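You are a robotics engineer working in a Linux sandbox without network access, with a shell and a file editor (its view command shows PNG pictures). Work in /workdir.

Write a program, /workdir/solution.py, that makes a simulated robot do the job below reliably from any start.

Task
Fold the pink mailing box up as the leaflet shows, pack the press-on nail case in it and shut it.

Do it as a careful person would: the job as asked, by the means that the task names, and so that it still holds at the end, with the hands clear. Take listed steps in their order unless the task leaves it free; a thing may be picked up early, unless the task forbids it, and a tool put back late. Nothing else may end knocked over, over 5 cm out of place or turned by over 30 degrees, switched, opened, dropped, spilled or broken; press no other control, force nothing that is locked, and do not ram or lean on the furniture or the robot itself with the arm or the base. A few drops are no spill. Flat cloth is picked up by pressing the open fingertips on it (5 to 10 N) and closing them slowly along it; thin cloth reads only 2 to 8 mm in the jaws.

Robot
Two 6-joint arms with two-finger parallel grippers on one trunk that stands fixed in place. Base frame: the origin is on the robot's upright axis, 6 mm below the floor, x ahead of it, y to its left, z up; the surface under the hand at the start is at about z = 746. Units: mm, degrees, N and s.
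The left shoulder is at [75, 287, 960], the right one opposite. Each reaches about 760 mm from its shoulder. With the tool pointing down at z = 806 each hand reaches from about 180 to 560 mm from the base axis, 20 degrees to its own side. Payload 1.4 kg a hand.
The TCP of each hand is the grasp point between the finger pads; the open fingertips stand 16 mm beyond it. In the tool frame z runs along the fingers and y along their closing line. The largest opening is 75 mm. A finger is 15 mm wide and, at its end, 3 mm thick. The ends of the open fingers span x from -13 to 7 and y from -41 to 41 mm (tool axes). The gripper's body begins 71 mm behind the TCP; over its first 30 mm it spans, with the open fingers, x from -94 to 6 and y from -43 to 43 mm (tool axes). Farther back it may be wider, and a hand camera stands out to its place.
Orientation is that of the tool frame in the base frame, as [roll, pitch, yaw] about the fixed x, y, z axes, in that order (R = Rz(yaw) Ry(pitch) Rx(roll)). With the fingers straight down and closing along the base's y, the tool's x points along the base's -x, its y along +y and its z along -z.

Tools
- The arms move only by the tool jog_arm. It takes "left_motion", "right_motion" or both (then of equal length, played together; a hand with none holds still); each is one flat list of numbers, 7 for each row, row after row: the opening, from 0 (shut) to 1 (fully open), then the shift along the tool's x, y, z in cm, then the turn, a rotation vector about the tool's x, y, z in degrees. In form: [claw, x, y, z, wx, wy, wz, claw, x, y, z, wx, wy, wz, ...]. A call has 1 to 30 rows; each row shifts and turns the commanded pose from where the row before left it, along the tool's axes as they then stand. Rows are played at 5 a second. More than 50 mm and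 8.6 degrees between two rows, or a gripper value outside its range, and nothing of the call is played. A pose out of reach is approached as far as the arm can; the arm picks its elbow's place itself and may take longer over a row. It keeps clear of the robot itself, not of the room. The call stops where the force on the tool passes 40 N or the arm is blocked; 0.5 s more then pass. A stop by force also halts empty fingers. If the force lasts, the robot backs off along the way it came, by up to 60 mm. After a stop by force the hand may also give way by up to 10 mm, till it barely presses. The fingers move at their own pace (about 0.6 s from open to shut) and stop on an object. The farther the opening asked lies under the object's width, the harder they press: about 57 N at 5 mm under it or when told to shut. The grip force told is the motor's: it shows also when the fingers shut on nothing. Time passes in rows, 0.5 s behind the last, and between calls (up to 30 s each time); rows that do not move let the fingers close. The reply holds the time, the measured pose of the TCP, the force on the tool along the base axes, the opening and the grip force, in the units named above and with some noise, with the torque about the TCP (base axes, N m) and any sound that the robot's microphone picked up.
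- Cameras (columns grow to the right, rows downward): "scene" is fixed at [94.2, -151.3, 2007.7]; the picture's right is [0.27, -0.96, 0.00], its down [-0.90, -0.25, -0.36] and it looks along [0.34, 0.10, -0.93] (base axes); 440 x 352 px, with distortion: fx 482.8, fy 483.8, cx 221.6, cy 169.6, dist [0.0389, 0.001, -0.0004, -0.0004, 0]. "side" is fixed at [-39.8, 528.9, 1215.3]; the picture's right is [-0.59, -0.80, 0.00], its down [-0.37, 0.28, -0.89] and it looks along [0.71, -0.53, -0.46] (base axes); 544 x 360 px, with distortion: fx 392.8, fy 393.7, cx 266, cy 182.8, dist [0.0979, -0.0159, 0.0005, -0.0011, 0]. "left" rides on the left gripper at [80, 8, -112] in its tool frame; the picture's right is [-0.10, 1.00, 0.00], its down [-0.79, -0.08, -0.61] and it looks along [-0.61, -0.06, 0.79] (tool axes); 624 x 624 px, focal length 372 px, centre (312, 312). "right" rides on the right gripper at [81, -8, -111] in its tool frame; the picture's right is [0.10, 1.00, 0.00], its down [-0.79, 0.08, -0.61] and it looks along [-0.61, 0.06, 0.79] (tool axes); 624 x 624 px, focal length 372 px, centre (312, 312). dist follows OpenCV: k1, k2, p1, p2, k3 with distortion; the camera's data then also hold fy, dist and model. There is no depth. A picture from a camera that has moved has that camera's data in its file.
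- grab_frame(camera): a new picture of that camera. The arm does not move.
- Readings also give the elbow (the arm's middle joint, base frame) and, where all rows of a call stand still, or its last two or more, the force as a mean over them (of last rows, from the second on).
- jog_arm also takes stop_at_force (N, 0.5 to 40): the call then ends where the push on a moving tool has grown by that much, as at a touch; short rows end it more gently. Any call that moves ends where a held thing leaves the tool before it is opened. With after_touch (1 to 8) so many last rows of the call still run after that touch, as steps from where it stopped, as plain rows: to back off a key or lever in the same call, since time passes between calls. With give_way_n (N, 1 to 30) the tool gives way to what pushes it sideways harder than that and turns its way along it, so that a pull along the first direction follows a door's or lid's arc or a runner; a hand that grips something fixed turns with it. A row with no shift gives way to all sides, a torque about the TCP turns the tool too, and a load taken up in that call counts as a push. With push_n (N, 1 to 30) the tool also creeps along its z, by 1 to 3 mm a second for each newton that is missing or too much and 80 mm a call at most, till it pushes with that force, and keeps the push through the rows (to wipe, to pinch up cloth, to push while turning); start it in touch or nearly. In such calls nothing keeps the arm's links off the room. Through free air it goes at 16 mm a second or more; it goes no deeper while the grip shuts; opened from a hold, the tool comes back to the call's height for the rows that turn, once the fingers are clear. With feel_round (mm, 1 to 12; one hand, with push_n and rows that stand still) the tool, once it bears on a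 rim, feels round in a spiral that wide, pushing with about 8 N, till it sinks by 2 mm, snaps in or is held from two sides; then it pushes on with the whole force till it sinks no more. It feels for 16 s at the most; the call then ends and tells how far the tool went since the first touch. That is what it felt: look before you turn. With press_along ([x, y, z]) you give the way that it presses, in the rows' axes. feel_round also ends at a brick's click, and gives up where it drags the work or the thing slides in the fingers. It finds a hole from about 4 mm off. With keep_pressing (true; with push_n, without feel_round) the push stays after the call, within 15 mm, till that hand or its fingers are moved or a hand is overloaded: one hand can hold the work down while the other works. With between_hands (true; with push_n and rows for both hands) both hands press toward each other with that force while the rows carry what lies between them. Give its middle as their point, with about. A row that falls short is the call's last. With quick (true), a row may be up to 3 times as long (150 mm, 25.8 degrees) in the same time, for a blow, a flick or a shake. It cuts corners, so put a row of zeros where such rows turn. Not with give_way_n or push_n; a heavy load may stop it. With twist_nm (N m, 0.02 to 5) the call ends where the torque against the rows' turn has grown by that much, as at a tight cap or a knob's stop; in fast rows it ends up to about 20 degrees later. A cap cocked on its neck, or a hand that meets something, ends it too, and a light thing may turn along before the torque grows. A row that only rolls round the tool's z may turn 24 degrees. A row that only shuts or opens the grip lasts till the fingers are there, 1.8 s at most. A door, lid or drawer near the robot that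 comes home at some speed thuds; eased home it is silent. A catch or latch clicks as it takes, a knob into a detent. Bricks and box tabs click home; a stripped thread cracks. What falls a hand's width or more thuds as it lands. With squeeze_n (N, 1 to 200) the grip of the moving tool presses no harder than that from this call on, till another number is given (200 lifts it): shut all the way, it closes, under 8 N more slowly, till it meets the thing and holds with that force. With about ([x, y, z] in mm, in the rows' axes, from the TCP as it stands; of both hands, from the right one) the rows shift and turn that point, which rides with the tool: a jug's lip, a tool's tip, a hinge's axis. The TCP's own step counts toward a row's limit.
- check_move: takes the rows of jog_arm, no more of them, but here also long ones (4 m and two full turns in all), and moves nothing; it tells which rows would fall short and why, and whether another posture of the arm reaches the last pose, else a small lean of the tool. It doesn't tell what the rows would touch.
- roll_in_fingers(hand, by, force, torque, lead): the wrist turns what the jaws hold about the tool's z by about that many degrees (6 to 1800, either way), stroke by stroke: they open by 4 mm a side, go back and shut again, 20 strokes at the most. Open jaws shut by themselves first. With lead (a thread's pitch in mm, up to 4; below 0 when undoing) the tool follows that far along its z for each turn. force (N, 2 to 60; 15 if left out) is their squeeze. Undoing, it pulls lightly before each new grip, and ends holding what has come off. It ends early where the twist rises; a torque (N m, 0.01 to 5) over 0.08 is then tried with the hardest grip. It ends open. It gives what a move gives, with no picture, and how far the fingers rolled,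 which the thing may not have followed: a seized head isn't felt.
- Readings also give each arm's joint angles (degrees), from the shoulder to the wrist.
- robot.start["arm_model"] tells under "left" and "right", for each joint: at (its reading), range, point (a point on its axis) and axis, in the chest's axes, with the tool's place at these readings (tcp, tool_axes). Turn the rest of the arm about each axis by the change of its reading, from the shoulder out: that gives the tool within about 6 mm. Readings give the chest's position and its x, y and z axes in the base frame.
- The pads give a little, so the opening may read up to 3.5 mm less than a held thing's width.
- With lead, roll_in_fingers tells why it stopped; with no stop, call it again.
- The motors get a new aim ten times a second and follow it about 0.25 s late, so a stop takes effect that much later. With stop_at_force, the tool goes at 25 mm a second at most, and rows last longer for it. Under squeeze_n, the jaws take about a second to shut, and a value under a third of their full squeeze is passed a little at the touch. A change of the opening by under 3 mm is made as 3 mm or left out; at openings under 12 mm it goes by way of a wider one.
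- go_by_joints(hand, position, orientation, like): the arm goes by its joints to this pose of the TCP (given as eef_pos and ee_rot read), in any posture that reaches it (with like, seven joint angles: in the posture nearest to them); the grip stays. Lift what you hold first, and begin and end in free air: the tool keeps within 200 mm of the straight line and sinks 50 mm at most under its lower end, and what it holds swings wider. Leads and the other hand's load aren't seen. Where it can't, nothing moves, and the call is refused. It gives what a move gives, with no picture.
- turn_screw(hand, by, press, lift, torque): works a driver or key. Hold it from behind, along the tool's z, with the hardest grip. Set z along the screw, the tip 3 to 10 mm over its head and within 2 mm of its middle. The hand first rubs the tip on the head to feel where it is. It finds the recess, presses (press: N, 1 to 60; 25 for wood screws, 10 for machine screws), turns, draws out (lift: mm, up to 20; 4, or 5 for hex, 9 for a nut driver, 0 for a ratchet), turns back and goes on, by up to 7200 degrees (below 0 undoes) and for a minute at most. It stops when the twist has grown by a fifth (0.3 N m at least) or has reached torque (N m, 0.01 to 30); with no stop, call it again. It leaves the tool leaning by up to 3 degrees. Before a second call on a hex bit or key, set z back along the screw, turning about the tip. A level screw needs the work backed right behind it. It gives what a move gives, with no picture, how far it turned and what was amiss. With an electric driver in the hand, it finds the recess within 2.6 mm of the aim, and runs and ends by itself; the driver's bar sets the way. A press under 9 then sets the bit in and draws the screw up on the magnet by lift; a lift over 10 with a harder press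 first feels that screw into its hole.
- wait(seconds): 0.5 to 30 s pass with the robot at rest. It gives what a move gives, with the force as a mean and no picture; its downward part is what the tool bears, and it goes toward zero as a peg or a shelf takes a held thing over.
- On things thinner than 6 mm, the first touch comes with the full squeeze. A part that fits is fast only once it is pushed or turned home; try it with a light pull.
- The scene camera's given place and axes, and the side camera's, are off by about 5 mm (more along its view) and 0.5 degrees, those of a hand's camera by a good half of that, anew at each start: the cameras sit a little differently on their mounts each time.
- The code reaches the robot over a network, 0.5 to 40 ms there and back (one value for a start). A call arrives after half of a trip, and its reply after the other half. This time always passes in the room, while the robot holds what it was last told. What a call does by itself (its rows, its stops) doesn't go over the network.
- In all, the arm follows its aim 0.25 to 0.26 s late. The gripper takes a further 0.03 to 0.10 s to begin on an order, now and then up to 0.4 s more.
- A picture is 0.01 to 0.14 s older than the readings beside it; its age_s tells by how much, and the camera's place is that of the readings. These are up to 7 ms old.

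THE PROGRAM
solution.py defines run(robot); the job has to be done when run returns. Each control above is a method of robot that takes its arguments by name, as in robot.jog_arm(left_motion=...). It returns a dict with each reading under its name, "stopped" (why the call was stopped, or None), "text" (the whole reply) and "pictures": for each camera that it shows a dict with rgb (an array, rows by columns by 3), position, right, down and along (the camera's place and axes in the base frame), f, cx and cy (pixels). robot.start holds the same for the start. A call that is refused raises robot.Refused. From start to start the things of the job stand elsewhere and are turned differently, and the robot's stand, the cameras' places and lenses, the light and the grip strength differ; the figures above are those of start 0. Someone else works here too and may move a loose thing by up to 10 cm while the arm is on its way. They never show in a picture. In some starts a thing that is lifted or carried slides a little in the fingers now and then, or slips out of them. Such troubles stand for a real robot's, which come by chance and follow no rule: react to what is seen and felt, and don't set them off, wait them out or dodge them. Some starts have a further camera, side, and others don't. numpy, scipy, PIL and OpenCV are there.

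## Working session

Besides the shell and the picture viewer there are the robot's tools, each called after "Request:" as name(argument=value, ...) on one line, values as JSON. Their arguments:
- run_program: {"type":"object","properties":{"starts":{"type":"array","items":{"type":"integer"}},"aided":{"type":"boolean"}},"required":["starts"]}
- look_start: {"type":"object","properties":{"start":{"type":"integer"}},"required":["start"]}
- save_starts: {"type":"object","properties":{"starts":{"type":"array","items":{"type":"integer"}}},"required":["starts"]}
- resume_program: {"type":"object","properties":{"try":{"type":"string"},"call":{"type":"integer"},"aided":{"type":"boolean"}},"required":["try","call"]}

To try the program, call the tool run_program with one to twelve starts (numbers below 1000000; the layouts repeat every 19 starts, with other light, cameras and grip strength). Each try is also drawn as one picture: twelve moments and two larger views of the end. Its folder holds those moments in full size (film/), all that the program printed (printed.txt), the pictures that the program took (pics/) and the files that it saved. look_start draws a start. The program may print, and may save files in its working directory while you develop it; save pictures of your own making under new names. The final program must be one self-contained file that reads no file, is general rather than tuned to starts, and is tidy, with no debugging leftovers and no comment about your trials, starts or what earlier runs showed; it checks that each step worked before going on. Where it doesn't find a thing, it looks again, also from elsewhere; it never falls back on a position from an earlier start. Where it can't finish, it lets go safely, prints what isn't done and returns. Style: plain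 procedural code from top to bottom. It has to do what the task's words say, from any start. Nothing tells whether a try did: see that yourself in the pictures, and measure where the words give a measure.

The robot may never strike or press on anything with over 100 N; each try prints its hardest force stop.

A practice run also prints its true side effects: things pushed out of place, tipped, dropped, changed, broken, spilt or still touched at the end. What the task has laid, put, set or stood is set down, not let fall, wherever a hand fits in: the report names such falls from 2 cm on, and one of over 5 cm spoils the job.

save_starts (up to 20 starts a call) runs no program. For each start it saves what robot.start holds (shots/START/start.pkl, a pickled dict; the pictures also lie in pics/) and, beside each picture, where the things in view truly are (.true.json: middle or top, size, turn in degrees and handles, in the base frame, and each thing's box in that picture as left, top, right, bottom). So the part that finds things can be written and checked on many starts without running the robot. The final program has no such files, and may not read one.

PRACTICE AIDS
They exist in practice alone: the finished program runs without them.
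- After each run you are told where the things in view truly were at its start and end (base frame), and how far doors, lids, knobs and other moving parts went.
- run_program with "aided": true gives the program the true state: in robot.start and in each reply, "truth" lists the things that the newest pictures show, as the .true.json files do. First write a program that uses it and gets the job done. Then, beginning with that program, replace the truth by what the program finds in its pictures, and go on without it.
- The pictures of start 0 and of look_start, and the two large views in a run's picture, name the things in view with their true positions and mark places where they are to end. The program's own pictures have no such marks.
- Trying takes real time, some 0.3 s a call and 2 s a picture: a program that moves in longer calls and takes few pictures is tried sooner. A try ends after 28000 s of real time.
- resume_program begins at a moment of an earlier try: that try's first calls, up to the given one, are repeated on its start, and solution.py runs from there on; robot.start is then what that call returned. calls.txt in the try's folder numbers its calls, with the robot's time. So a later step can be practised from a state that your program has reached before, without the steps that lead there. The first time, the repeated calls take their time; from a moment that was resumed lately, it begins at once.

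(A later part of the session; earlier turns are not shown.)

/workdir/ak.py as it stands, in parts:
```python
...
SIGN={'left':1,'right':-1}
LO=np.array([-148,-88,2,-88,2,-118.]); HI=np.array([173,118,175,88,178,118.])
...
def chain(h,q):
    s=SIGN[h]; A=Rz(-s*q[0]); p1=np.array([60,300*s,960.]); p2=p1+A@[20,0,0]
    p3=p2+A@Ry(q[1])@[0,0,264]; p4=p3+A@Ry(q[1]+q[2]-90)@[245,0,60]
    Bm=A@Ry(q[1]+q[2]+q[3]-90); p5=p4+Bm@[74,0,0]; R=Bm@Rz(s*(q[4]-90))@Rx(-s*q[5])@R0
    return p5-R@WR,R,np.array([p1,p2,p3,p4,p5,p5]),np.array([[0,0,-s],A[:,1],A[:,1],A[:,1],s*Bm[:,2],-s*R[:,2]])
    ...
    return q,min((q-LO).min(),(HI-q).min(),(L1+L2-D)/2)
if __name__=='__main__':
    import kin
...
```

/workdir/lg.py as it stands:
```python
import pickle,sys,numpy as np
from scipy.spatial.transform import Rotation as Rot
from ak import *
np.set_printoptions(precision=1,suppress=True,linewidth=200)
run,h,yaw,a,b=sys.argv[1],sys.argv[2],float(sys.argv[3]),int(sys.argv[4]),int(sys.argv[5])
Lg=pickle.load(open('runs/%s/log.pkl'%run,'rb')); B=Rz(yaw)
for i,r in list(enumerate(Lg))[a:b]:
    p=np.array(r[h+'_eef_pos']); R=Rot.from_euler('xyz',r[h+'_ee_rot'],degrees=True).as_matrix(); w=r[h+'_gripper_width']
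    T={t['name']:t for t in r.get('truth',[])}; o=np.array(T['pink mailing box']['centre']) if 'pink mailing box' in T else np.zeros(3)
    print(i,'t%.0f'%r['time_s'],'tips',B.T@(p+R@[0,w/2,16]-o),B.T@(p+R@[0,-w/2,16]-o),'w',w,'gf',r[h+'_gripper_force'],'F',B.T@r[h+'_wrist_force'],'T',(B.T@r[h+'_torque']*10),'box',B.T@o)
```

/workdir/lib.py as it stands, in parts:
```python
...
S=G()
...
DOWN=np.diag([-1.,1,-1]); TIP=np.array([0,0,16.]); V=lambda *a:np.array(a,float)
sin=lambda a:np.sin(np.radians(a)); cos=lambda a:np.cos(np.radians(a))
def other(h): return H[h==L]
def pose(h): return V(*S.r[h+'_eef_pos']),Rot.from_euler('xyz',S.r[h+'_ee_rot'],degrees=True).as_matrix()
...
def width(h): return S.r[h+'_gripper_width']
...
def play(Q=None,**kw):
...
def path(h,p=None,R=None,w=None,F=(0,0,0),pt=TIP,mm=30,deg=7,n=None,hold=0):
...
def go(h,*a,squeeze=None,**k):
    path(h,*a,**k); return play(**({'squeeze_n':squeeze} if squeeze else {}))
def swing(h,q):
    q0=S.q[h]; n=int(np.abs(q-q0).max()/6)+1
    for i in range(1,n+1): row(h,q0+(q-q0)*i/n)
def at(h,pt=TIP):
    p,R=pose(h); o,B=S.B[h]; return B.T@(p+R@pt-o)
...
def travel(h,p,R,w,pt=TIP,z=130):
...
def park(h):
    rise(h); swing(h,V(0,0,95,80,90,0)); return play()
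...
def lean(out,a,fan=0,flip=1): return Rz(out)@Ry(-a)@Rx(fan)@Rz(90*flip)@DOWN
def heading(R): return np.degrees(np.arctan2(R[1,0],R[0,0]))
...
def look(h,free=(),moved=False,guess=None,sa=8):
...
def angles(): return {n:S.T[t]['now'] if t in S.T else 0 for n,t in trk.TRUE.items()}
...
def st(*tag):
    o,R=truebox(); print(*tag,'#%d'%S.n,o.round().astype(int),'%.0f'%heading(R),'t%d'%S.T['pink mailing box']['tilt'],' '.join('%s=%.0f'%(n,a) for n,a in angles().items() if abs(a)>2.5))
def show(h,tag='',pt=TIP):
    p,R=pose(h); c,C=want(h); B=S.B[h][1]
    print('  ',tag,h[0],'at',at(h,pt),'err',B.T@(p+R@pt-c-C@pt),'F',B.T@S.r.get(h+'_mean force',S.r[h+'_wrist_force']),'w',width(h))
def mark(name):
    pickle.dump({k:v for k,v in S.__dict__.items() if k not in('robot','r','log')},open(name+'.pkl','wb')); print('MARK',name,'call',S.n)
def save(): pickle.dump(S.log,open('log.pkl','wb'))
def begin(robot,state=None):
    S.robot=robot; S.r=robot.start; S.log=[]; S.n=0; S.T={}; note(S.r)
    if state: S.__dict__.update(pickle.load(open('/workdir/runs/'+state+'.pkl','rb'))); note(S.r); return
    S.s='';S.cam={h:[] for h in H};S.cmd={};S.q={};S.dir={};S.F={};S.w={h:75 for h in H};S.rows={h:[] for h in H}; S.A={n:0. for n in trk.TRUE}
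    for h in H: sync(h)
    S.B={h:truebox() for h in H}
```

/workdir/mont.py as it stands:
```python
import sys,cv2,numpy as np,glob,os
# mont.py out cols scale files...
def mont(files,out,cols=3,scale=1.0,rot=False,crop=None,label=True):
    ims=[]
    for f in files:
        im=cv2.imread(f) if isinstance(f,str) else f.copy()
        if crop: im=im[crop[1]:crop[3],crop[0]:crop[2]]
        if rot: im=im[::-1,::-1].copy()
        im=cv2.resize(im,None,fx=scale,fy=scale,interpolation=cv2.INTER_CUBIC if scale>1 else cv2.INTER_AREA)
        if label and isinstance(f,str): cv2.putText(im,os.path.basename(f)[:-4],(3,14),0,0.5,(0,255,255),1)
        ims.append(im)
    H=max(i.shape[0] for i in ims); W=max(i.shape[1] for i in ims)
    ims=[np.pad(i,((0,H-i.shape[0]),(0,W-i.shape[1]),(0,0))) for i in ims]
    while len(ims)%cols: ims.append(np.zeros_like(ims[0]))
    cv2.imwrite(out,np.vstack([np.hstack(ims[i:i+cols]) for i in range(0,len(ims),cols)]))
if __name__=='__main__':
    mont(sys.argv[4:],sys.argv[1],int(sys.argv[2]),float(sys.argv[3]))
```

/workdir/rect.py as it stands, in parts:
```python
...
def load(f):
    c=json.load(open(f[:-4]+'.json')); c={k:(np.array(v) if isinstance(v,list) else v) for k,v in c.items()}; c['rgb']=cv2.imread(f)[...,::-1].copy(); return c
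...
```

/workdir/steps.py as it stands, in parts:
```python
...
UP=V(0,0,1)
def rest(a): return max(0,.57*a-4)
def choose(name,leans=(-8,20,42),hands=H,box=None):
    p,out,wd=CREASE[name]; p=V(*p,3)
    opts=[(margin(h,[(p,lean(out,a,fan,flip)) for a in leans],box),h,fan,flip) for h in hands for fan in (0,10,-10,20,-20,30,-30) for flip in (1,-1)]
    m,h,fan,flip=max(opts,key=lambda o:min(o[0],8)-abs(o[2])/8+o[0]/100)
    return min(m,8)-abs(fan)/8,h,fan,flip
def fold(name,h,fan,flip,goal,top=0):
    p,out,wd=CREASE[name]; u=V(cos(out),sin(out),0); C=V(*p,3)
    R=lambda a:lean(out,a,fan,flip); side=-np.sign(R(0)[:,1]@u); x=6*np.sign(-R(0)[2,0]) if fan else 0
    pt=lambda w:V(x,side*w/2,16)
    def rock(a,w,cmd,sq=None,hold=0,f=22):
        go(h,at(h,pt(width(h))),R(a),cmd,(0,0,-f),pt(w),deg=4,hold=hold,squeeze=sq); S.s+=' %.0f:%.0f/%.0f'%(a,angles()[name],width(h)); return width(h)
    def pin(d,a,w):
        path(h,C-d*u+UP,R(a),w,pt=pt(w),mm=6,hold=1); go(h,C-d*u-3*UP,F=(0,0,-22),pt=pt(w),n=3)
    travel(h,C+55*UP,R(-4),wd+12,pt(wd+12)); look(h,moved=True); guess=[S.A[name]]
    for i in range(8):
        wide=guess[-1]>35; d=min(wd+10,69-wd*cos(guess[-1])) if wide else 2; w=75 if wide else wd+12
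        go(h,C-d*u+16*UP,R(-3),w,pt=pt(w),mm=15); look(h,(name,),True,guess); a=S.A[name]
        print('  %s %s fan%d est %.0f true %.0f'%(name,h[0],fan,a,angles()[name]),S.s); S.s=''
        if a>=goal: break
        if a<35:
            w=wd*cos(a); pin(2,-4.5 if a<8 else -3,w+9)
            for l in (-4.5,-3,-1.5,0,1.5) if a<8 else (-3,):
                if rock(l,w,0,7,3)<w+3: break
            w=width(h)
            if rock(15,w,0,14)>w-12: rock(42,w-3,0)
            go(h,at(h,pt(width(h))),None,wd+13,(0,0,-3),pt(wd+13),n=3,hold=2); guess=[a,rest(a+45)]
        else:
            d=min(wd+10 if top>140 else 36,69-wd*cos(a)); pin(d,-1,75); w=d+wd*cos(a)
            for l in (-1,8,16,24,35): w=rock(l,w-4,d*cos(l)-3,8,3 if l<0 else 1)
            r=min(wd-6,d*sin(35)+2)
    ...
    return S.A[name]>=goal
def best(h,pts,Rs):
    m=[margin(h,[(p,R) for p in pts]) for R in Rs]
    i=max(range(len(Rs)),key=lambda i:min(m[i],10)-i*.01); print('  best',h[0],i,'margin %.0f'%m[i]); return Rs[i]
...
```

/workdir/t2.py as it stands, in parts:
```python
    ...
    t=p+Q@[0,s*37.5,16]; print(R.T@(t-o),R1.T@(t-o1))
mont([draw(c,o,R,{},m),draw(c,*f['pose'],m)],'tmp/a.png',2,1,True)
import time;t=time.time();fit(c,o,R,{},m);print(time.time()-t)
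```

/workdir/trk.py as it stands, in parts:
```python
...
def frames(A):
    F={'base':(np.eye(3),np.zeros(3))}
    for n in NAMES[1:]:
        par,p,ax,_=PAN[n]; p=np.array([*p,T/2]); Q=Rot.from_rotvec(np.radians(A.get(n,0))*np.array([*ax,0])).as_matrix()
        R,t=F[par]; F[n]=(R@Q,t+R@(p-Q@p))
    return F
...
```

View /workdir/runs/021_start16/film.png

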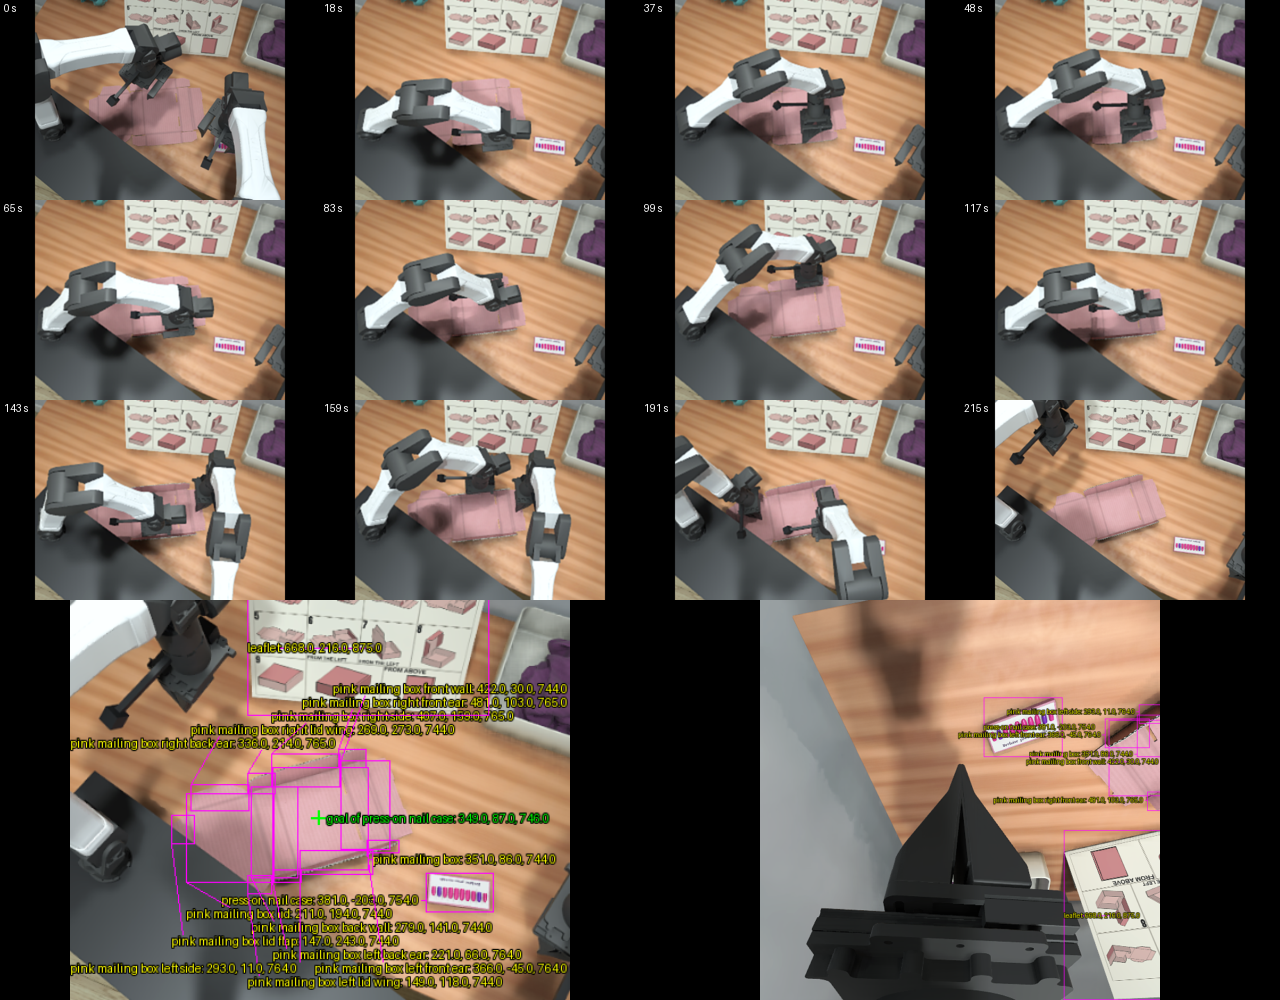

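```bash
cd /workdir; cp solution.py exp_ears.py; cat > solution.py <<'E'
import sys; sys.path.insert(0,'/workdir')
from steps import *
def run(robot):
    begin(robot); rng=np.random.default_rng(1); out=[]
    swing(Rr,V(60,0,95,80,90,0)); swing(L,V(20,35,75,70,90,0)); play(); print(pose(L)[0],pose(Rr)[0])
    p0,R0=S.cmd[L]
    while len(out)<900:
        p=V(rng.uniform(150,370),rng.uniform(-200,380),rng.uniform(690,800)); R=Rz(rng.uniform(0,360))@Ry(rng.uniform(0,55))@Rz(rng.uniform(0,360))@DOWN
        q,m=ik(L,p-R@TIP,R)
        if m<2: continue
        P=[chain(L,S.q[L]+(q-S.q[L])*t)[:2] for t in (.34,.67,1)]; a=(p0,R0); rows=[]
        for b in P: rows+=[1,*(a[1].T@(b[0]-a[0])/10),*np.degrees(Rot.from_matrix(a[1].T@b[1]).as_rotvec())]; a=b
        try: r=robot.check_move(left_motion=[float(x) for x in rows])
        except robot.Refused as e: r={'text':'REF'+str(e)}
        out.append((q,r['text']))
    pickle.dump(out,open('body.pkl','wb'))
    for q,t in out[:3]: print(q,t[:300])
E
```

```text
(no output)
```

Request:
run_program(starts=[16])

```text
start 16: the program crashed; ended at 2 s after 2 calls; force stops 0; side effects: none; picture: runs/022_start16/film.png
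truly, at the start (base frame, mm): pink mailing box middle [347.0, 76.0, 744.0], turned 40.0 degrees; press-on nail case middle [381.0, -203.0, 754.0], turned 118.0 degrees; pink mailing box inside top [346.0, 77.0, 746.0], turned 40.0 degrees; pink mailing box back wall middle [288.0, 145.0, 744.0], turned to -0.0 degrees (shut 90.0, open 0.0); pink mailing box left front ear middle [325.0, -65.0, 744.0], turned to -0.0 degrees (shut 90.0, open 0.0); pink mailing box right back ear middle [371.0, 214.0, 744.0], turned to 0.0 degrees (shut 90.0, open 0.0); pink mailing box lid middle [233.0, 210.0, 744.0], turned to 0.0 degrees (shut 90.0, open 0.0); pink mailing box left back ear middle [206.0, 74.0, 744.0], turned to 0.0 degrees (shut 90.0, open 0.0); pink mailing box right side middle [429.0, 146.0, 744.0], turned to 0.0 degrees (shut 90.0, open 0.0); pink mailing box right lid wing middle [306.0, 276.0, 744.0], turned to 0.0 degrees (shut 90.0, open 0.0); pink mailing box left side middle [265.0, 6.0, 744.0], turned to 0.0 degrees (shut 90.0, open 0.0); pink mailing box left lid wing middle [156.0, 148.0, 744.0], turned to 0.0 degrees (shut 90.0, open 0.0); pink mailing box front wall middle [406.0, 7.0, 744.0], turned to -0.0 degrees (shut 90.0, open 0.0); pink mailing box inner wall middle [438.0, -31.0, 744.0], turned to 0.0 degrees (shut 90.0, open 0.0); pink mailing box wall top middle [422.0, -12.0, 744.0], turned to -0.0 degrees (shut 90.0, open 0.0); pink mailing box lid flap middle [180.0, 272.0, 744.0], turned to 0.0 degrees (shut 90.0, open 0.0)
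truly, at the end (base frame, mm): pink mailing box middle [347.0, 76.0, 744.0], turned 40.0 degrees; press-on nail case middle [381.0, -203.0, 754.0], turned 118.0 degrees; pink mailing box inside top [346.0, 77.0, 746.0], turned 40.0 degrees; pink mailing box back wall middle [288.0, 145.0, 744.0], turned to -0.0 degrees (shut 90.0, open 0.0); pink mailing box left front ear middle [325.0, -65.0, 744.0], turned to -0.0 degrees (shut 90.0, open 0.0); pink mailing box right back ear middle [371.0, 214.0, 744.0], turned to 0.0 degrees (shut 90.0, open 0.0); pink mailing box lid middle [233.0, 210.0, 744.0], turned to 0.0 degrees (shut 90.0, open 0.0); pink mailing box left back ear middle [206.0, 74.0, 744.0], turned to 0.0 degrees (shut 90.0, open 0.0); pink mailing box right side middle [429.0, 146.0, 744.0], turned to 0.0 degrees (shut 90.0, open 0.0); pink mailing box right lid wing middle [306.0, 276.0, 744.0], turned to 0.0 degrees (shut 90.0, open 0.0); pink mailing box left side middle [265.0, 6.0, 744.0], turned to 0.0 degrees (shut 90.0, open 0.0); pink mailing box left lid wing middle [156.0, 148.0, 744.0], turned to 0.0 degrees (shut 90.0, open 0.0); pink mailing box front wall middle [406.0, 7.0, 744.0], turned to -0.0 degrees (shut 90.0, open 0.0); pink mailing box inner wall middle [438.0, -31.0, 744.0], turned to 0.0 degrees (shut 90.0, open 0.0); pink mailing box wall top middle [422.0, -12.0, 744.0], turned to -0.0 degrees (shut 90.0, open 0.0); pink mailing box lid flap middle [180.0, 272.0, 744.0], turned to 0.0 degrees (shut 90.0, open 0.0)
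truly, parts that move: pink mailing box back wall turns from 90 (shut) to 0 (open) degrees: -0 at the start, -0 to -0 on the way, -0 at the end; pink mailing box left front ear turns from 90 (shut) to 0 (open) degrees: -0 at the start, -0 to -0 on the way, -0 at the end; pink mailing box right back ear turns from 90 (shut) to 0 (open) degrees: 0 at the start, 0 to 0 on the way, 0 at the end; pink mailing box lid turns from 90 (shut) to 0 (open) degrees: 0 at the start, 0 to 0 on the way, 0 at the end; pink mailing box left back ear turns from 90 (shut) to 0 (open) degrees: 0 at the start, 0 to 0 on the way, 0 at the end; pink mailing box right side turns from 90 (shut) to 0 (open) degrees: 0 at the start, 0 to 0 on the way, 0 at the end; pink mailing box right lid wing turns from 90 (shut) to 0 (open) degrees: 0 at the start, 0 to 0 on the way, 0 at the end; pink mailing box left side turns from 90 (shut) to 0 (open) degrees: 0 at the start, 0 to 0 on the way, 0 at the end
Traceback (most recent call last):
  File "solution.py", line 4, in run
    begin(robot); rng=np.random.default_rng(1); out=[]
    ~~~~~^^^^^^^
  File "/workdir/lib.py", line 141, in begin
    S.B={h:truebox() for h in H}
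           ~~~~~~~^^
  File "/workdir/lib.py", line 126, in truebox
    b=S.T['pink mailing box']; o=V(*b['centre'])-[0,0,1.5]; p=V(*S.T['back wall']['pivot'])-S.T['front wall']['pivot']
      ~~~^^^^^^^^^^^^^^^^^^^^
KeyError: 'pink mailing box'
```

Request:
run_program(starts=[16], aided=true)

```text
start 16: the program ran to its end; ended at 37 s after 903 calls; force stops 0; side effects: none; picture: runs/023_start16/film.png
truly, at the start (base frame, mm): pink mailing box middle [347.0, 76.0, 744.0], turned 40.0 degrees; press-on nail case middle [381.0, -203.0, 754.0], turned 118.0 degrees; pink mailing box inside top [346.0, 77.0, 746.0], turned 40.0 degrees; pink mailing box back wall middle [288.0, 145.0, 744.0], turned to -0.0 degrees (shut 90.0, open 0.0); pink mailing box left front ear middle [325.0, -65.0, 744.0], turned to -0.0 degrees (shut 90.0, open 0.0); pink mailing box right back ear middle [371.0, 214.0, 744.0], turned to 0.0 degrees (shut 90.0, open 0.0); pink mailing box lid middle [233.0, 210.0, 744.0], turned to 0.0 degrees (shut 90.0, open 0.0); pink mailing box left back ear middle [206.0, 74.0, 744.0], turned to 0.0 degrees (shut 90.0, open 0.0); pink mailing box right side middle [429.0, 146.0, 744.0], turned to 0.0 degrees (shut 90.0, open 0.0); pink mailing box right lid wing middle [306.0, 276.0, 744.0], turned to 0.0 degrees (shut 90.0, open 0.0); pink mailing box left side middle [265.0, 6.0, 744.0], turned to 0.0 degrees (shut 90.0, open 0.0); pink mailing box left lid wing middle [156.0, 148.0, 744.0], turned to 0.0 degrees (shut 90.0, open 0.0); pink mailing box front wall middle [406.0, 7.0, 744.0], turned to -0.0 degrees (shut 90.0, open 0.0); pink mailing box inner wall middle [438.0, -31.0, 744.0], turned to 0.0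 degrees (shut 90.0, open 0.0); pink mailing box wall top middle [422.0, -12.0, 744.0], turned to -0.0 degrees (shut 90.0, open 0.0); pink mailing box lid flap middle [180.0, 272.0, 744.0], turned to 0.0 degrees (shut 90.0, open 0.0)
truly, at the end (base frame, mm): pink mailing box middle [347.0, 76.0, 744.0], turned 40.0 degrees; press-on nail case middle [381.0, -203.0, 754.0], turned 118.0 degrees; pink mailing box inside top [346.0, 77.0, 746.0], turned 40.0 degrees; pink mailing box right side middle [429.0, 146.0, 744.0], turned to 0.0 degrees (shut 90.0, open 0.0); pink mailing box right back ear middle [371.0, 214.0, 744.0], turned to 0.0 degrees (shut 90.0, open 0.0); pink mailing box right front ear middle [489.0, 75.0, 744.0], turned to -0.0 degrees (shut 90.0, open 0.0); pink mailing box back wall middle [288.0, 145.0, 744.0], turned to -0.0 degrees (shut 90.0, open 0.0); pink mailing box right lid wing middle [306.0, 276.0, 744.0], turned to 0.0 degrees (shut 90.0, open 0.0); pink mailing box front wall middle [406.0, 7.0, 744.0], turned to -0.0 degrees (shut 90.0, open 0.0); pink mailing box wall top middle [422.0, -12.0, 744.0], turned to -0.0 degrees (shut 90.0, open 0.0); pink mailing box lid middle [233.0, 210.0, 744.0], turned to 0.0 degrees (shut 90.0, open 0.0); pink mailing box inner wall middle [438.0, -31.0, 744.0], turned to 0.0 degrees (shut 90.0, open 0.0); leaflet middle [668.0, 216.0, 875.0], turned -60.0 degrees; pink mailing box left side middle [265.0, 6.0, 744.0], turned to 0.0 degrees (shut 90.0, open 0.0); pink mailing box left back ear middle [206.0, 74.0, 744.0], turned to 0.0 degrees (shut 90.0, open 0.0); pink mailing box left front ear middle [325.0, -65.0, 744.0], turned to -0.0 degrees (shut 90.0, open 0.0)
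truly, parts that move: pink mailing box back wall turns from 90 (shut) to 0 (open) degrees: -0 at the start, -0 to -0 on the way, -0 at the end; pink mailing box left front ear turns from 90 (shut) to 0 (open) degrees: -0 at the start, -0 to -0 on the way, -0 at the end; pink mailing box right back ear turns from 90 (shut) to 0 (open) degrees: 0 at the start, 0 to 0 on the way, 0 at the end; pink mailing box lid turns from 90 (shut) to 0 (open) degrees: 0 at the start, 0 to 0 on the way, 0 at the end; pink mailing box left back ear turns from 90 (shut) to 0 (open) degrees: 0 at the start, 0 to 0 on the way, 0 at the end; pink mailing box right side turns from 90 (shut) to 0 (open) degrees: 0 at the start, 0 to 0 on the way, 0 at the end; pink mailing box right lid wing turns from 90 (shut) to 0 (open) degrees: 0 at the start, 0 to 0 on the way, 0 at the end; pink mailing box left side turns from 90 (shut) to 0 (open) degrees: 0 at the start, 0 to 0 on the way, 0 at the end
[417.3 170.2 908.4] [ 184.1  -86.5 1022.2]
[ 22.8  13.1 159.2   0.3  90.8 -28.8] left hand would fall short: row 3 (row 3: the arm would meet the robot's body; short by 27.0 mm and 3.0 degrees; no clear posture reaches the last pose from here; it does with the tool turned by [-9.0, 12.0, -2.0] degrees about the base axes)
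[  1.6  27.  128.6  22.7  81.3  90.6] every row is in reach
[ 37.7  39.8 124.1  35.5  59.9   1.9] left hand would fall short: row 3 (row 3: the arm would meet the robot's body; short by 11.0 mm and 1.0 degrees; no clear posture reaches the last pose from here; it does with the tool turned by [-23.0, 17.0, 10.0] degrees about the base axes)
```

```bash
cd /workdir; cat > bodyfit.py <<'E'
import pickle,re,numpy as np
from ak import *
from scipy.optimize import minimize
np.set_printoptions(precision=1,suppress=True,linewidth=200)
D=pickle.load(open('runs/023_start16/body.pkl','rb'))
from collections import Counter
print(Counter(re.sub(r'[-\d.]+','',t.split(';')[0])[:90] for q,t in D))
D=[(q,t) for q,t in D if 'body' in t or 'every row' in t]
Q=np.array([q for q,t in D]); y=np.array(['body' in t for q,t in D])
C=[chain('left',q) for q in Q]; P=np.array([c[0] for c in C]); R=np.array([c[1] for c in C]); pts=np.array([c[2] for c in C])
feats={'p4':pts[:,3],'p5':pts[:,4],'tip':P+R@[0,0,16],'cam':P+R@[80,8,-112],'body':P+R@[-90,0,-80]}
for k,X in feats.items():
    b=max((np.mean((X[:,0]<t)==y),t) for t in range(0,400,5)); print(k,b)
for j in range(6):
    b=max((max(np.mean((Q[:,j]<t)==y),np.mean((Q[:,j]>t)==y)),t) for t in range(-100,180,2)); print('q',j+1,b)
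print(y.mean())
import cv2
ims=[]
for k in ('p4','p5','cam'):
  for a,b in ((1,0),(2,0)):
    im=np.full((330,420,3),255,np.uint8); X=feats[k]
    for x,bad in zip(X,y):
        u=(400-x[1])*.6 if a==1 else (x[2]-700)
        cv2.circle(im,(int(u),int(320-x[0]*.7)),2,(0,0,255) if bad else (0,160,0),-1)
    cv2.putText(im,k+(' y' if a==1 else ' z'),(5,15),0,.5,(0,0,0)); ims.append(im)
cv2.imwrite('tmp/a.png',np.vstack([np.hstack(ims[0::2]),np.hstack(ims[1::2])]))
E
python bodyfit.py
```

```text
Counter({'every row is in reach': 469, "left hand would fall short: row  (row : the arm would meet the robot's body": 206, 'left hand would fall short: row  (row : the arm would meet the other arm': 107, 'left hand would fall short: row ,  (row : the arm would meet the other arm': 101, "left hand would fall short: row ,  (row : the arm would meet the robot's body": 17})
p4 (np.float64(0.8598265895953757), 250)
p5 (np.float64(0.880057803468208), 230)
tip (np.float64(0.8540462427745664), 225)
cam (np.float64(0.8482658959537572), 180)
body (np.float64(0.819364161849711), 275)
q 1 (np.float64(0.773121387283237), 56)
q 2 (np.float64(0.7052023121387283), 10)
q 3 (np.float64(0.7673410404624278), 138)
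q 4 (np.float64(0.7008670520231214), 4)
q 5 (np.float64(0.6864161849710982), 114)
q 6 (np.float64(0.6777456647398844), 178)
0.3222543352601156
```

View /workdir/tmp/a.png

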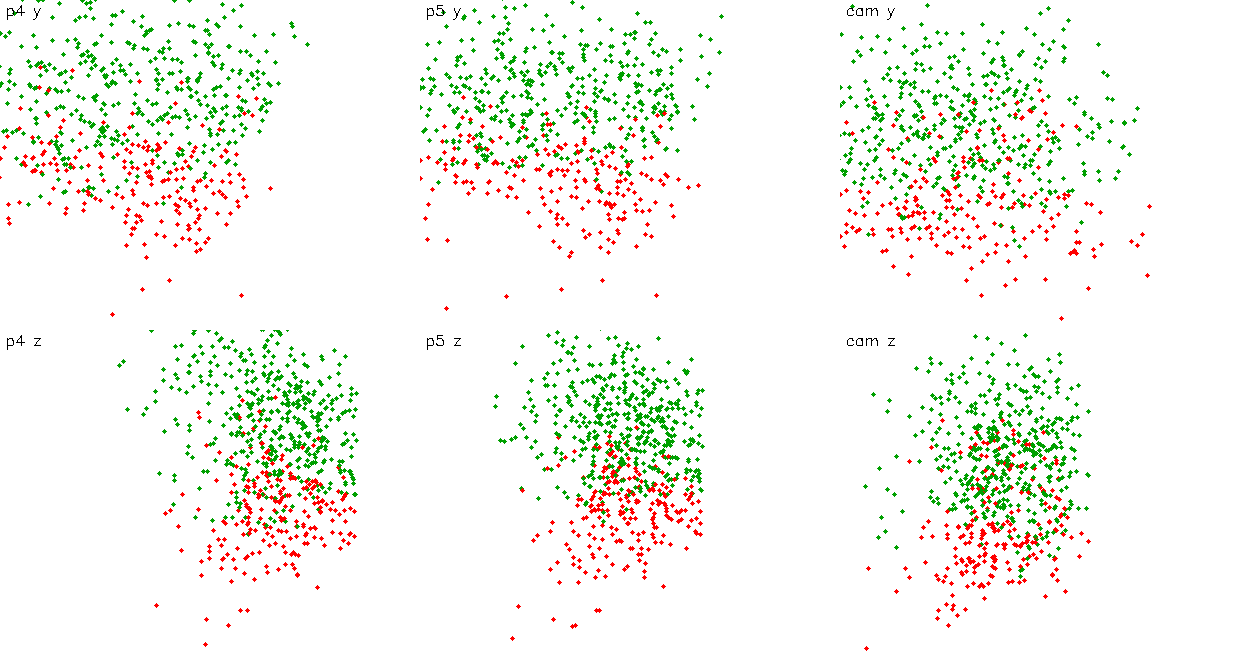

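```bash
cd /workdir; cat >> bodyfit.py <<'E'
print('---')
rng=np.random.default_rng(0)
F={'p4':pts[:,3],'p5':pts[:,4],'tip':P+R@[0,0,16],'cam':P+R@[90,8,-125],'body':P+R@[-90,0,-80],'b1':P+R@[-45,70,-90],'b2':P+R@[-45,-70,-90]}
X=np.array([f[:,0] for f in F.values()]).T; t=np.full(len(F),150.)
cost=lambda t:(((X<t).any(1))&~y).sum()+3*((~(X<t).any(1))&y).sum()
for it in range(6):
    for j in range(len(t)):
        c=[(cost(np.where(np.arange(len(t))==j,v,t)),v) for v in range(50,300,3)]; t[j]=min(c)[1]
print(dict(zip(F,t)),'false block',(((X<t).any(1))&~y).sum(),'missed',((~(X<t).any(1))&y).sum())
for i in np.where((~(X<t).any(1))&y)[0]: print(Q[i],X[i],F['cam'][i])
E
python bodyfit.py | sed -n '/---/,$p'
```

```text
---
{'p4': np.float64(50.0), 'p5': np.float64(182.0), 'tip': np.float64(182.0), 'cam': np.float64(173.0), 'body': np.float64(185.0), 'b1': np.float64(170.0), 'b2': np.float64(170.0)} false block 45 missed 1
[ 40.4  26.7 140.5  14.5  77.1 103.4] [251.4 249.7 200.3 177.7 255.3 175.4 299.5] [177.7  18.4 885.1]
```

```bash
cd /workdir; ls runs/021_start16/*.jpg | tail -7; python lg.py 021_start16 left 41 84 104 | cut -c1-150; python -c "
from mont import mont; import cv2,glob
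f=sorted(glob.glob('runs/021_start16/look*.jpg'))[-6:]
mont([cv2.resize(cv2.imread(x),(416,416)) for x in f],'tmp/a.png',3)"
```

```text
runs/021_start16/look085l.jpg
runs/021_start16/look089r.jpg
runs/021_start16/look094l.jpg
runs/021_start16/look108l.jpg
runs/021_start16/look123l.jpg
runs/021_start16/look129r.jpg
runs/021_start16/look142r.jpg
84 t142 tips [-72.   76.3  27.2] [-72.   76.3  27.2] w 0.0 gf 10.4 F [-0.5  2.3  0.8] T [ 0.  -0.4  0.1] box [ 303.  -166.7  744. ]
85 t142 tips [-71.2  66.8  28.7] [-71.2  66.8  28.7] w 0.0 gf 10.2 F [-0.7  3.   0.7] T [-0.3 -0.2  0.3] box [ 303.  -166.7  744. ]
86 t144 tips [-75.1  56.   27.8] [-75.1  56.   27.8] w 0.0 gf 10.3 F [0.1 1.6 0.1] T [-0.6 -0.4 -0.4] box [ 303.  -166.7  744. ]
87 t144 tips [-82.   49.   25.8] [-82.   49.   25.8] w 0.0 gf 10.2 F [-0.5  1.2  0.2] T [-0.4  0.  -0.2] box [ 303.  -166.7  744. ]
88 t145 tips [-90.7  44.5  24. ] [-90.7  44.5  24. ] w 0.0 gf 10.3 F [0.7 2.3 0.6] T [-0.3 -0.  -0.2] box [ 303.  -166.7  744. ]
89 t146 tips [-90.7  44.3  24. ] [-90.7  44.3  24. ] w 0.0 gf 10.4 F [0.8 2.  0.1] T [-0.2 -0.1  0. ] box [ 303.  -166.7  744. ]
90 t148 tips [-69.9  57.7  78.4] [-69.9  57.7  78.4] w 0.0 gf 10.4 F [-0.7  0.3 -0.7] T [0.  0.  0.1] box [ 303.  -166.7  744. ]
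91 t151 tips [108.5 108.3  40.7] [108.5 108.3  40.7] w 0.0 gf 10.5 F [ 0.3 -0.7  1.5] T [0.6 0.4 0.6] box [ 303.  -166.7  744. ]
92 t152 tips [95.3 96.3 11.8] [95.3 96.3 11.8] w 0.0 gf 10.5 F [ 2.7 -1.4  0.1] T [0.  0.4 0.1] box [ 303.  -166.7  744. ]
93 t153 tips [82.6 95.8 14.6] [82.6 95.8 14.6] w 0.0 gf 10.3 F [ 2.2 -0.8  0.2] T [-0.2  0.1  0.5] box [ 303.  -166.7  744. ]
94 t154 tips [75.5 95.5 15.7] [75.5 95.5 15.7] w 0.0 gf 9.7 F [ 2.7  0.3 -0.6] T [-0.5  0.2  0.2] box [ 303.  -166.7  746. ]
95 t155 tips [73.  91.8 19. ] [73.  91.8 19. ] w 0.0 gf 10.0 F [ 3.9  1.9 -0.9] T [-0.2  0.1 -0.5] box [ 301.6 -166.8  748. ]
96 t156 tips [72.5 85.4 22. ] [72.5 85.4 22. ] w 0.0 gf 10.1 F [2.2 5.6 1.7] T [ 0.2 -0.2 -0.1] box [ 300.2 -166.9  746. ]
97 t157 tips [72.4 73.7 25.6] [72.4 73.7 25.6] w 0.0 gf 9.6 F [2.3 6.  1. ] T [-0.  -0.6 -0.2] box [ 300.2 -166.9  744. ]
98 t158 tips [71.5 63.6 25.7] [71.5 63.6 25.7] w 0.0 gf 10.0 F [2.5 3.4 1.7] T [ 0.1 -0.8 -0.4] box [ 300.2 -166.9  744. ]
99 t159 tips [77.  45.1 24. ] [77.  45.1 24. ] w 0.0 gf 10.0 F [1.6 3.5 1.8] T [ 0.4 -0.3  0.4] box [ 300.2 -166.9  744. ]
100 t160 tips [85.4 35.9 19.5] [85.4 35.9 19.5] w 0.0 gf 10.9 F [0.6 3.2 0. ] T [ 0.2 -0.1  0.8] box [ 300.2 -166.9  744. ]
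101 t161 tips [85.6 35.7 19.5] [85.6 35.7 19.5] w 0.0 gf 10.8 F [-0.1  2.1  0.5] T [-0.3 -0.2  0.6] box [ 300.2 -166.9  744. ]
102 t162 tips [73.7 50.4 72.7] [73.7 50.4 72.7] w 0.0 gf 10.5 F [ 0.5 -1.  -1.3] T [-0.4  0.   0.1] box [ 295.8 -165.7  744. ]
103 t165 tips [132.2 191.4 259.2] [132.2 191.4 259.2] w 0.0 gf 9.9 F [ 0.9 -1.1  0.2] T [-0.2 -0.2 -0.2] box [ 295.8 -165.7  744. ]
```

View /workdir/tmp/a.png

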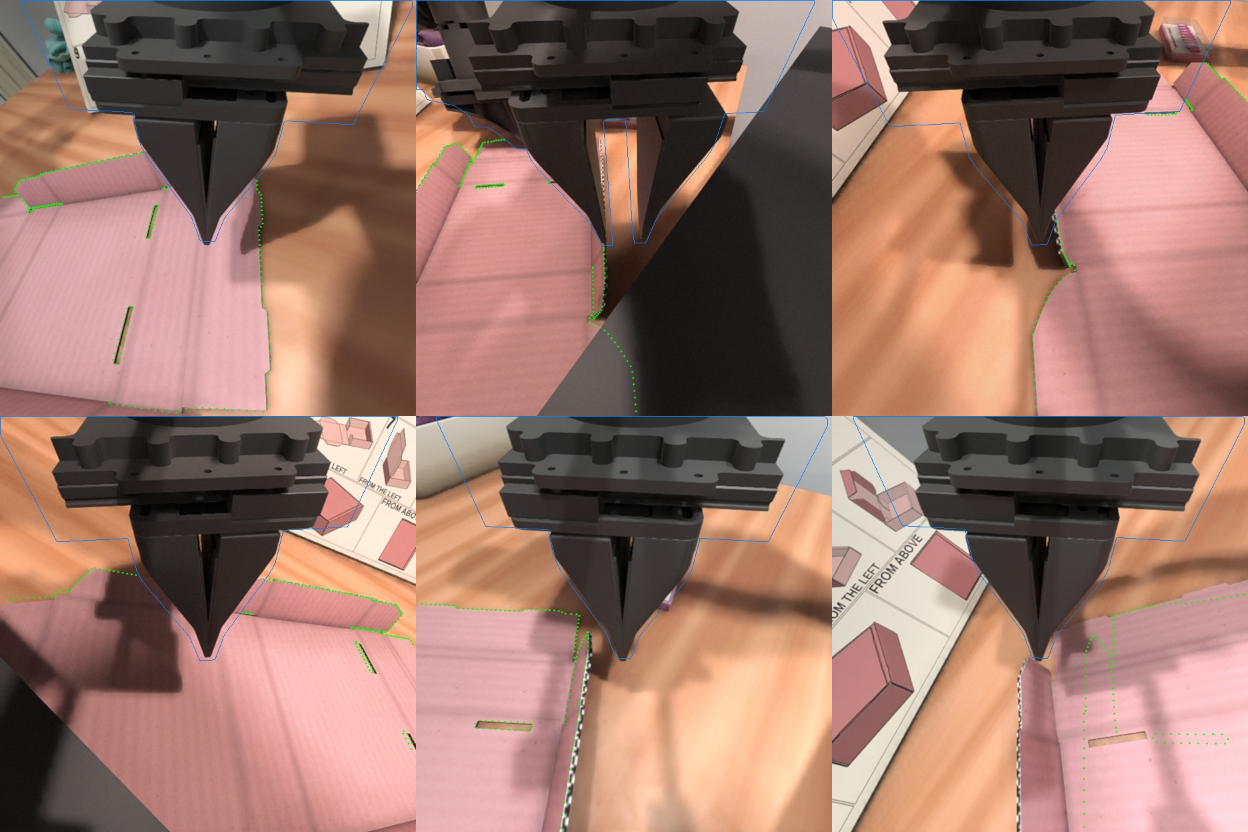

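```bash
cd /workdir; python - <<'E'
s=open('ak.py').read()
i=s.index('def ik('); j=s.index("if __name__")
s=s[:i]+'''HULL=np.array([[0,0,16],[90,8,-125],[-90,0,-80],[-45,60,-90],[-45,-60,-90],WR])
def ik(h,p,R):
    "joints and margin (degrees; below 0 = out of reach)"
    s=SIGN[h]; W=p+R@WR-[60,300*s,960]; az=np.arctan2(W[...,1],W[...,0]); M=R@R0.T; c,n=np.cos(az)[...,None],np.sin(az)[...,None]
    M0,M1=c*M[...,0,:]+n*M[...,1,:],c*M[...,1,:]-n*M[...,0,:]
    b=np.arctan2(-M[...,2,0],M0[...,0]); g=np.arcsin(np.clip(M1[...,0],-1,1)); d=np.arctan2(-M1[...,2],M1[...,1])
    r=np.hypot(W[...,0],W[...,1])-20-74*np.cos(b); z=W[...,2]+74*np.sin(b); D=np.hypot(r,z); L1,L2=264,252.24
    e=np.arccos(np.clip((D*D-L1*L1-L2*L2)/(2*L1*L2),-1,1)); q2=np.arctan2(r,z)-np.arctan2(L2*np.sin(e),L1+L2*np.cos(e))
    q=np.degrees(np.stack([-s*az,q2,e,b-q2-e,s*g,-s*d],-1))+[0,0,13.76,76.24,90,0]
    body=p[...,0]+(R[...,0,:]@HULL.T).min(-1)-180
    return q,np.minimum(np.minimum(q-LO,HI-q).min(-1),np.minimum((L1+L2-D)/2,body/3))
'''
open('ak.py','w').write(s)
E
cat > plan.py <<'E'
from lib import *
UP=V(0,0,1)
CREASE={'sideL':((-86.5,0),180,43),'sideR':((86.5,0),0,43),'inner':((0,-119),-90,41),'wingL':((-82,190),180,34),'wingR':((82,190),0,34),'flap':((0,240),90,35)}
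def stick(yaw,tilt=21): return Rz(yaw)@Ry(tilt)@Rz(180)@DOWN
def ways_fold(name,hands=H):
    p,out,wd=CREASE[name]
    return [((h,fan,flip),abs(fan)/6,[(V(*p,3),lean(out,a,fan,flip)) for a in (-4,20,42)]) for h in hands for fan in (0,10,-10,20,-20,30,-30) for flip in (1,-1)]
def ways_stick(h,pts,yaws,tilts=(21,30)):
    return [((h,stick(y,t)),i*.3+abs(t-21)/5,[(V(*p),stick(y,t)) for p in pts]) for i,y in enumerate(yaws) for t in tilts]
def ways_ear(name):
    sx=1 if name[-1]=='R' else -1; sy=-1 if name[0]=='f' else 1
    return ways_stick(L if sy>0 else Rr,[(sx*125,sy*99,25),(sx*60,sy*70,30),(sx*70,sy*38,25)],[sy*y for y in (90,60,120,150,180)])
def ways_front():
    K=[((-182,2),-45),((-130,55),-35),((-72,80),-30),((-35,52),-30),((-50,12),0)]
    return [((Rr,fan,flip),abs(fan)/6,[(V(0,*p),lean(-90,a,fan,flip)) for p,a in K]) for fan in (0,10,-10,20,-20) for flip in (1,-1)]
def rate(ways,o,B):
    "score of each way at each box pose"
    out=[]
    for way,cost,keys in ways:
        P=np.array([p-R@TIP for p,R in keys]); Rs=np.array([R for p,R in keys])
        m=ik(way[0],o[...,None,:]+P@np.swapaxes(B,-1,-2),B[...,None,:,:]@Rs)[1].min(-1)
        out.append(np.minimum(m,12)+m/20-cost)
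    return np.array(out)
def pick(ways,h=None):
    sc=rate(ways,*S.B[h or ways[0][0][0]]); i=sc.argmax(); print('  pick',i,'of',len(ways),'score %.0f'%sc[i]); return ways[i][0]
def grid():
    G=np.stack(np.meshgrid(np.arange(340,561,20),np.arange(-140,201,20),np.arange(0,71,10),indexing='ij'),-1).reshape(-1,3)
    return G,np.c_[G[:,:2],np.full(len(G),740.)],np.array([Rz(a) for a in G[:,2]])
if __name__=='__main__':
    G,o,B=grid()
    J={'sideL':ways_fold('sideL'),'sideR':ways_fold('sideR'),**{n:ways_ear(n) for n in ('bearL','bearR','fearL','fearR')},'inner':ways_fold('inner',(Rr,)),'front':ways_front(),
       'holdF':ways_stick(Rr,[(0,-130,3)],(-90,)),'holdB':ways_stick(L,[(0,110,3)],(90,))}
    sc=np.array([rate(w,o,B).max(0) for w in J.values()]); m=sc.min(0); print(list(J))
    for yaw in range(0,71,10):
        k=np.where(G[:,2]==yaw)[0]; i=k[m[k].argmax()]; print(G[i],sc[:,i].round(),(m[k]>6).sum())
    J={n:ways_fold(n) for n in ('wingL','wingR','flap')}
    K=[((255,2),-45),((190,110),-35),((69,165),-20),((-30,100),-10),((-40,47),0)]
    J['lid']=[((L,fan,flip),abs(fan)/6,[(V(0,*p),lean(90,a,fan,flip)) for p,a in K]) for fan in (0,10,-10,20,-20) for flip in (1,-1)]
    J['holdT']=[((Rr,fan,flip),abs(fan)/6,[(V(0,0,25),lean(-90,-50,fan,flip))]) for fan in (0,10,-10,20,-20) for flip in (1,-1)]
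    J['case']=[((Rr,fan,flip),abs(fan)/6,[(V(0,0,8),lean(-90,0,fan,flip))]) for fan in (0,10,-10,20,-20,30,-30) for flip in (1,-1)]
    sc=np.array([rate(w,o,B).max(0) for w in J.values()]); print(list(J))
    for sub in (slice(0,3),slice(3,6),slice(0,6)):
      m=sc[sub].min(0); print()
      for yaw in range(0,71,10):
        k=np.where(G[:,2]==yaw)[0]; i=k[m[k].argmax()]; print(G[i],sc[:,i].round(),(m[k]>6).sum())
E
time python plan.py
```

```text
['sideL', 'sideR', 'bearL', 'bearR', 'fearL', 'fearR', 'inner', 'front', 'holdF', 'holdB']
[ 400 -140    0] [10. 13. 12. 11. 12. 14. 14. 14. 13. 14.] 46
[420  40  10] [10. 10. 13. 14. 13. 11. 10. 13. 14. 15.] 35
[420  40  20] [11. 11. 12. 14. 14. 10. 10. 12. 14. 14.] 22
[420 -60  30] [10.  9.  8. 14. 13. 11. 13.  9. 11. 14.] 6
[400  40  40] [13. 13.  0. 14. 14.  6. 12. -4. 13. 13.] 0
[360 -20  50] [ 13.  13. -11.  14.  13.  12.  13. -12.  -0.  -1.] 0
[ 340 -120   60] [ 13.  13. -17.  13.  12.  13.  14. -21. -21. -17.] 0
[340 -60  70] [  9.  13. -20.  10.  13.  12.  13. -22. -21. -23.] 0
['wingL', 'wingR', 'flap', 'lid', 'holdT', 'case']

[380  60   0] [13. 14. 14. 13. 14. 12.] 86
[420  80  10] [13. 14. 14. 13. 14. 10.] 114
[440  40  20] [13. 14. 13. 10. 13. 11.] 147
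[460 100  30] [13. 14. 13.  8. 10.  8.] 160
[500 160  40] [ 13.  14.  13.   5. -30. -11.] 141
[ 500 -140   50] [ 13.  13.  13. -68. -13.  13.] 133
[520 200  60] [ 13.  14.  13.  -6. -51. -35.] 102
[520 200  70] [ 13.  13.  13. -10. -71. -37.] 86

[360  20   0] [11. 14. 14. 13. 14. 14.] 89
[380  20  10] [10. 14. 13. 13. 14. 13.] 80
[420  40  20] [13. 14. 13. 11. 13. 11.] 45
[480  80  30] [13. 14. 13.  8. 10.  8.] 7
[480  60  40] [13. 14. 13. -4. -1.  9.] 0
[460  20  50] [10. 13. 11. -8. -6. 10.] 0
[480  20  60] [ 11.  13.  11. -16. -18.  10.] 0
[500 -40  70] [ 11.  13.  11. -23. -24.  11.] 0

[380  40   0] [13. 14. 14. 13. 14. 13.] 53
[400  20  10] [13. 14. 13. 13. 14. 13.] 56
[420  40  20] [13. 14. 13. 11. 13. 11.] 38
[480  80  30] [13. 14. 13.  8. 10.  8.] 7
[480  60  40] [13. 14. 13. -4. -1.  9.] 0
[460  20  50] [10. 13. 11. -8. -6. 10.] 0
[480  20  60] [ 11.  13.  11. -16. -18.  10.] 0
[500 -40  70] [ 11.  13.  11. -23. -24.  11.] 0
real	0m1.561s
user	0m1.532s
sys	0m0.162s
```

```bash
cd /workdir; python - <<'E'
s=open('steps.py').read()
s=s.replace("from lib import *","from plan import *")
i=s.index("CREASE={"); j=s.index("def rest"); s=s[:i]+s[j:]
i=s.index("def choose("); j=s.index("def fold"); s=s[:i]+s[j:]
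s=s.replace("def fold(name,h,fan,flip,goal,top=0):\n","def fold(name,goal,top=0,hands=H):\n    h,fan,flip=pick(ways_fold(name,hands))\n    if len(hands)>1: park(other(h))\n")
s=s.replace("pin(2,-4.5 if a<8 else -3,w+9)","pin(2,-4.5 if a<8 else 0,w+9)").replace("if a<8 else (-3,):","if a<8 else (0,):")
i=s.index("def best(")
s=s[:i]+'''def drag(name,x,y,yaw):
    p,out,wd=CREASE[name]; u=V(cos(out),sin(out),0)
    for i in range(4):
        a=S.A[name]; P=V(*p,1.5)+20*(u*cos(a)+UP*sin(a)); Z=u*cos(a)+UP*sin(a)
        o,B=S.B[L]; turn=(yaw-heading(B)+180)%360-180; shift=V(x-o[0],y-o[1],0)
        if abs(turn)<4 and np.linalg.norm(shift)<14: return True
        T=np.linspace(0,1,int(max(abs(turn)/4,np.linalg.norm(shift)/12))+2)
        ways=[((h,lean(out,a-90,fan,flip)),abs(fan)/6,[(P,lean(out,a-90,fan,flip))]) for h in H for fan in (0,10,-10,20,-20,30,-30) for flip in (1,-1)]
        sc=np.minimum.accumulate(rate(ways,o+T[:,None]*shift,np.array([Rz(turn*t)@B for t in T])),1)
        k=((sc>2).sum(1)+sc[:,-1].clip(0)/20).argmax(); h,R=ways[k][0]; T=T[sc[k]>2]; print('  drag',h,k,T[-1])
        park(other(h)); travel(h,P+60*Z,R,36); look(h,(name,),True); go(h,P,mm=15); go(h,w=0,hold=4,squeeze=25); w=width(h)
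        o,B=S.B[h]
        for t in T[1:]: S.B[h]=o+t*shift,Rz(turn*t)@B; path(h,P+3*UP,R,n=1)
        go(h,P,R,hold=2); o,B=S.B[other(h)]; S.B[other(h)]=o+t*shift,Rz(turn*t)@B
        go(h,w=36,hold=3); go(h,P+60*Z); look(h,(name,),True); st('dragged w %.1f'%w)
def hold(h,p,yaws,f):
    h,R=pick(ways_stick(h,[p],yaws)); p=V(*p)
    travel(h,p+50*UP,R,75); look(h)
    path(h,p,mm=12); go(h,p-3*UP,F=(0,0,-f),n=3); go(h,at(h),F=(0,0,-f),n=1); show(h,'hold')
def ear(name):
    sx=1 if name[-1]=='R' else -1; sy=-1 if name[0]=='f' else 1; h,R=pick(ways_ear(name))
    def P(a,off=8):
        Q,t=trk.frames({**S.A,name:a})[name]; return (Q@V(sx*108,sy*99,-off)+t)*[1,1,0]+24*UP
    travel(h,P(0,28)+45*UP,R,0); look(h); path(h,P(0,28),mm=15); s=''
    for a in range(0,151,25):
        n=P(a,7)-P(a); go(h,P(a),F=1.5*n*(a>0),n=3); s+=' %.0f'%angles()[name]
    go(h,hold=1,F=1.5*n); s+=' %.0f'%angles()[name]
    path(h,P(120),n=2); go(h,P(120)+50*UP); look(h,(name,),False,[0,40,60,80]); st(name+s+' est %.0f'%S.A[name])
'''
open('steps.py','w').write(s)
E
cat > solution.py <<'E'
import sys; sys.path.insert(0,'/workdir')
from steps import *
def run(robot):
    begin(robot); S.quiet=1
    fold('sideL',64,136); drag('sideL',420,50,15); fold('sideR',64,136)
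    park(L); park(Rr); mark('sides')
    hold(Rr,(0,-95,3),(-90,-120,-150,180),18)
    ear('bearL'); ear('bearR'); park(L); park(Rr); mark('bears')
    hold(L,(0,95,3),(90,120,150,180),18)
    ear('fearL'); ear('fearR'); park(Rr); park(L); mark('ears')
    st('end'); save()
E
```

```text
(no output)
```

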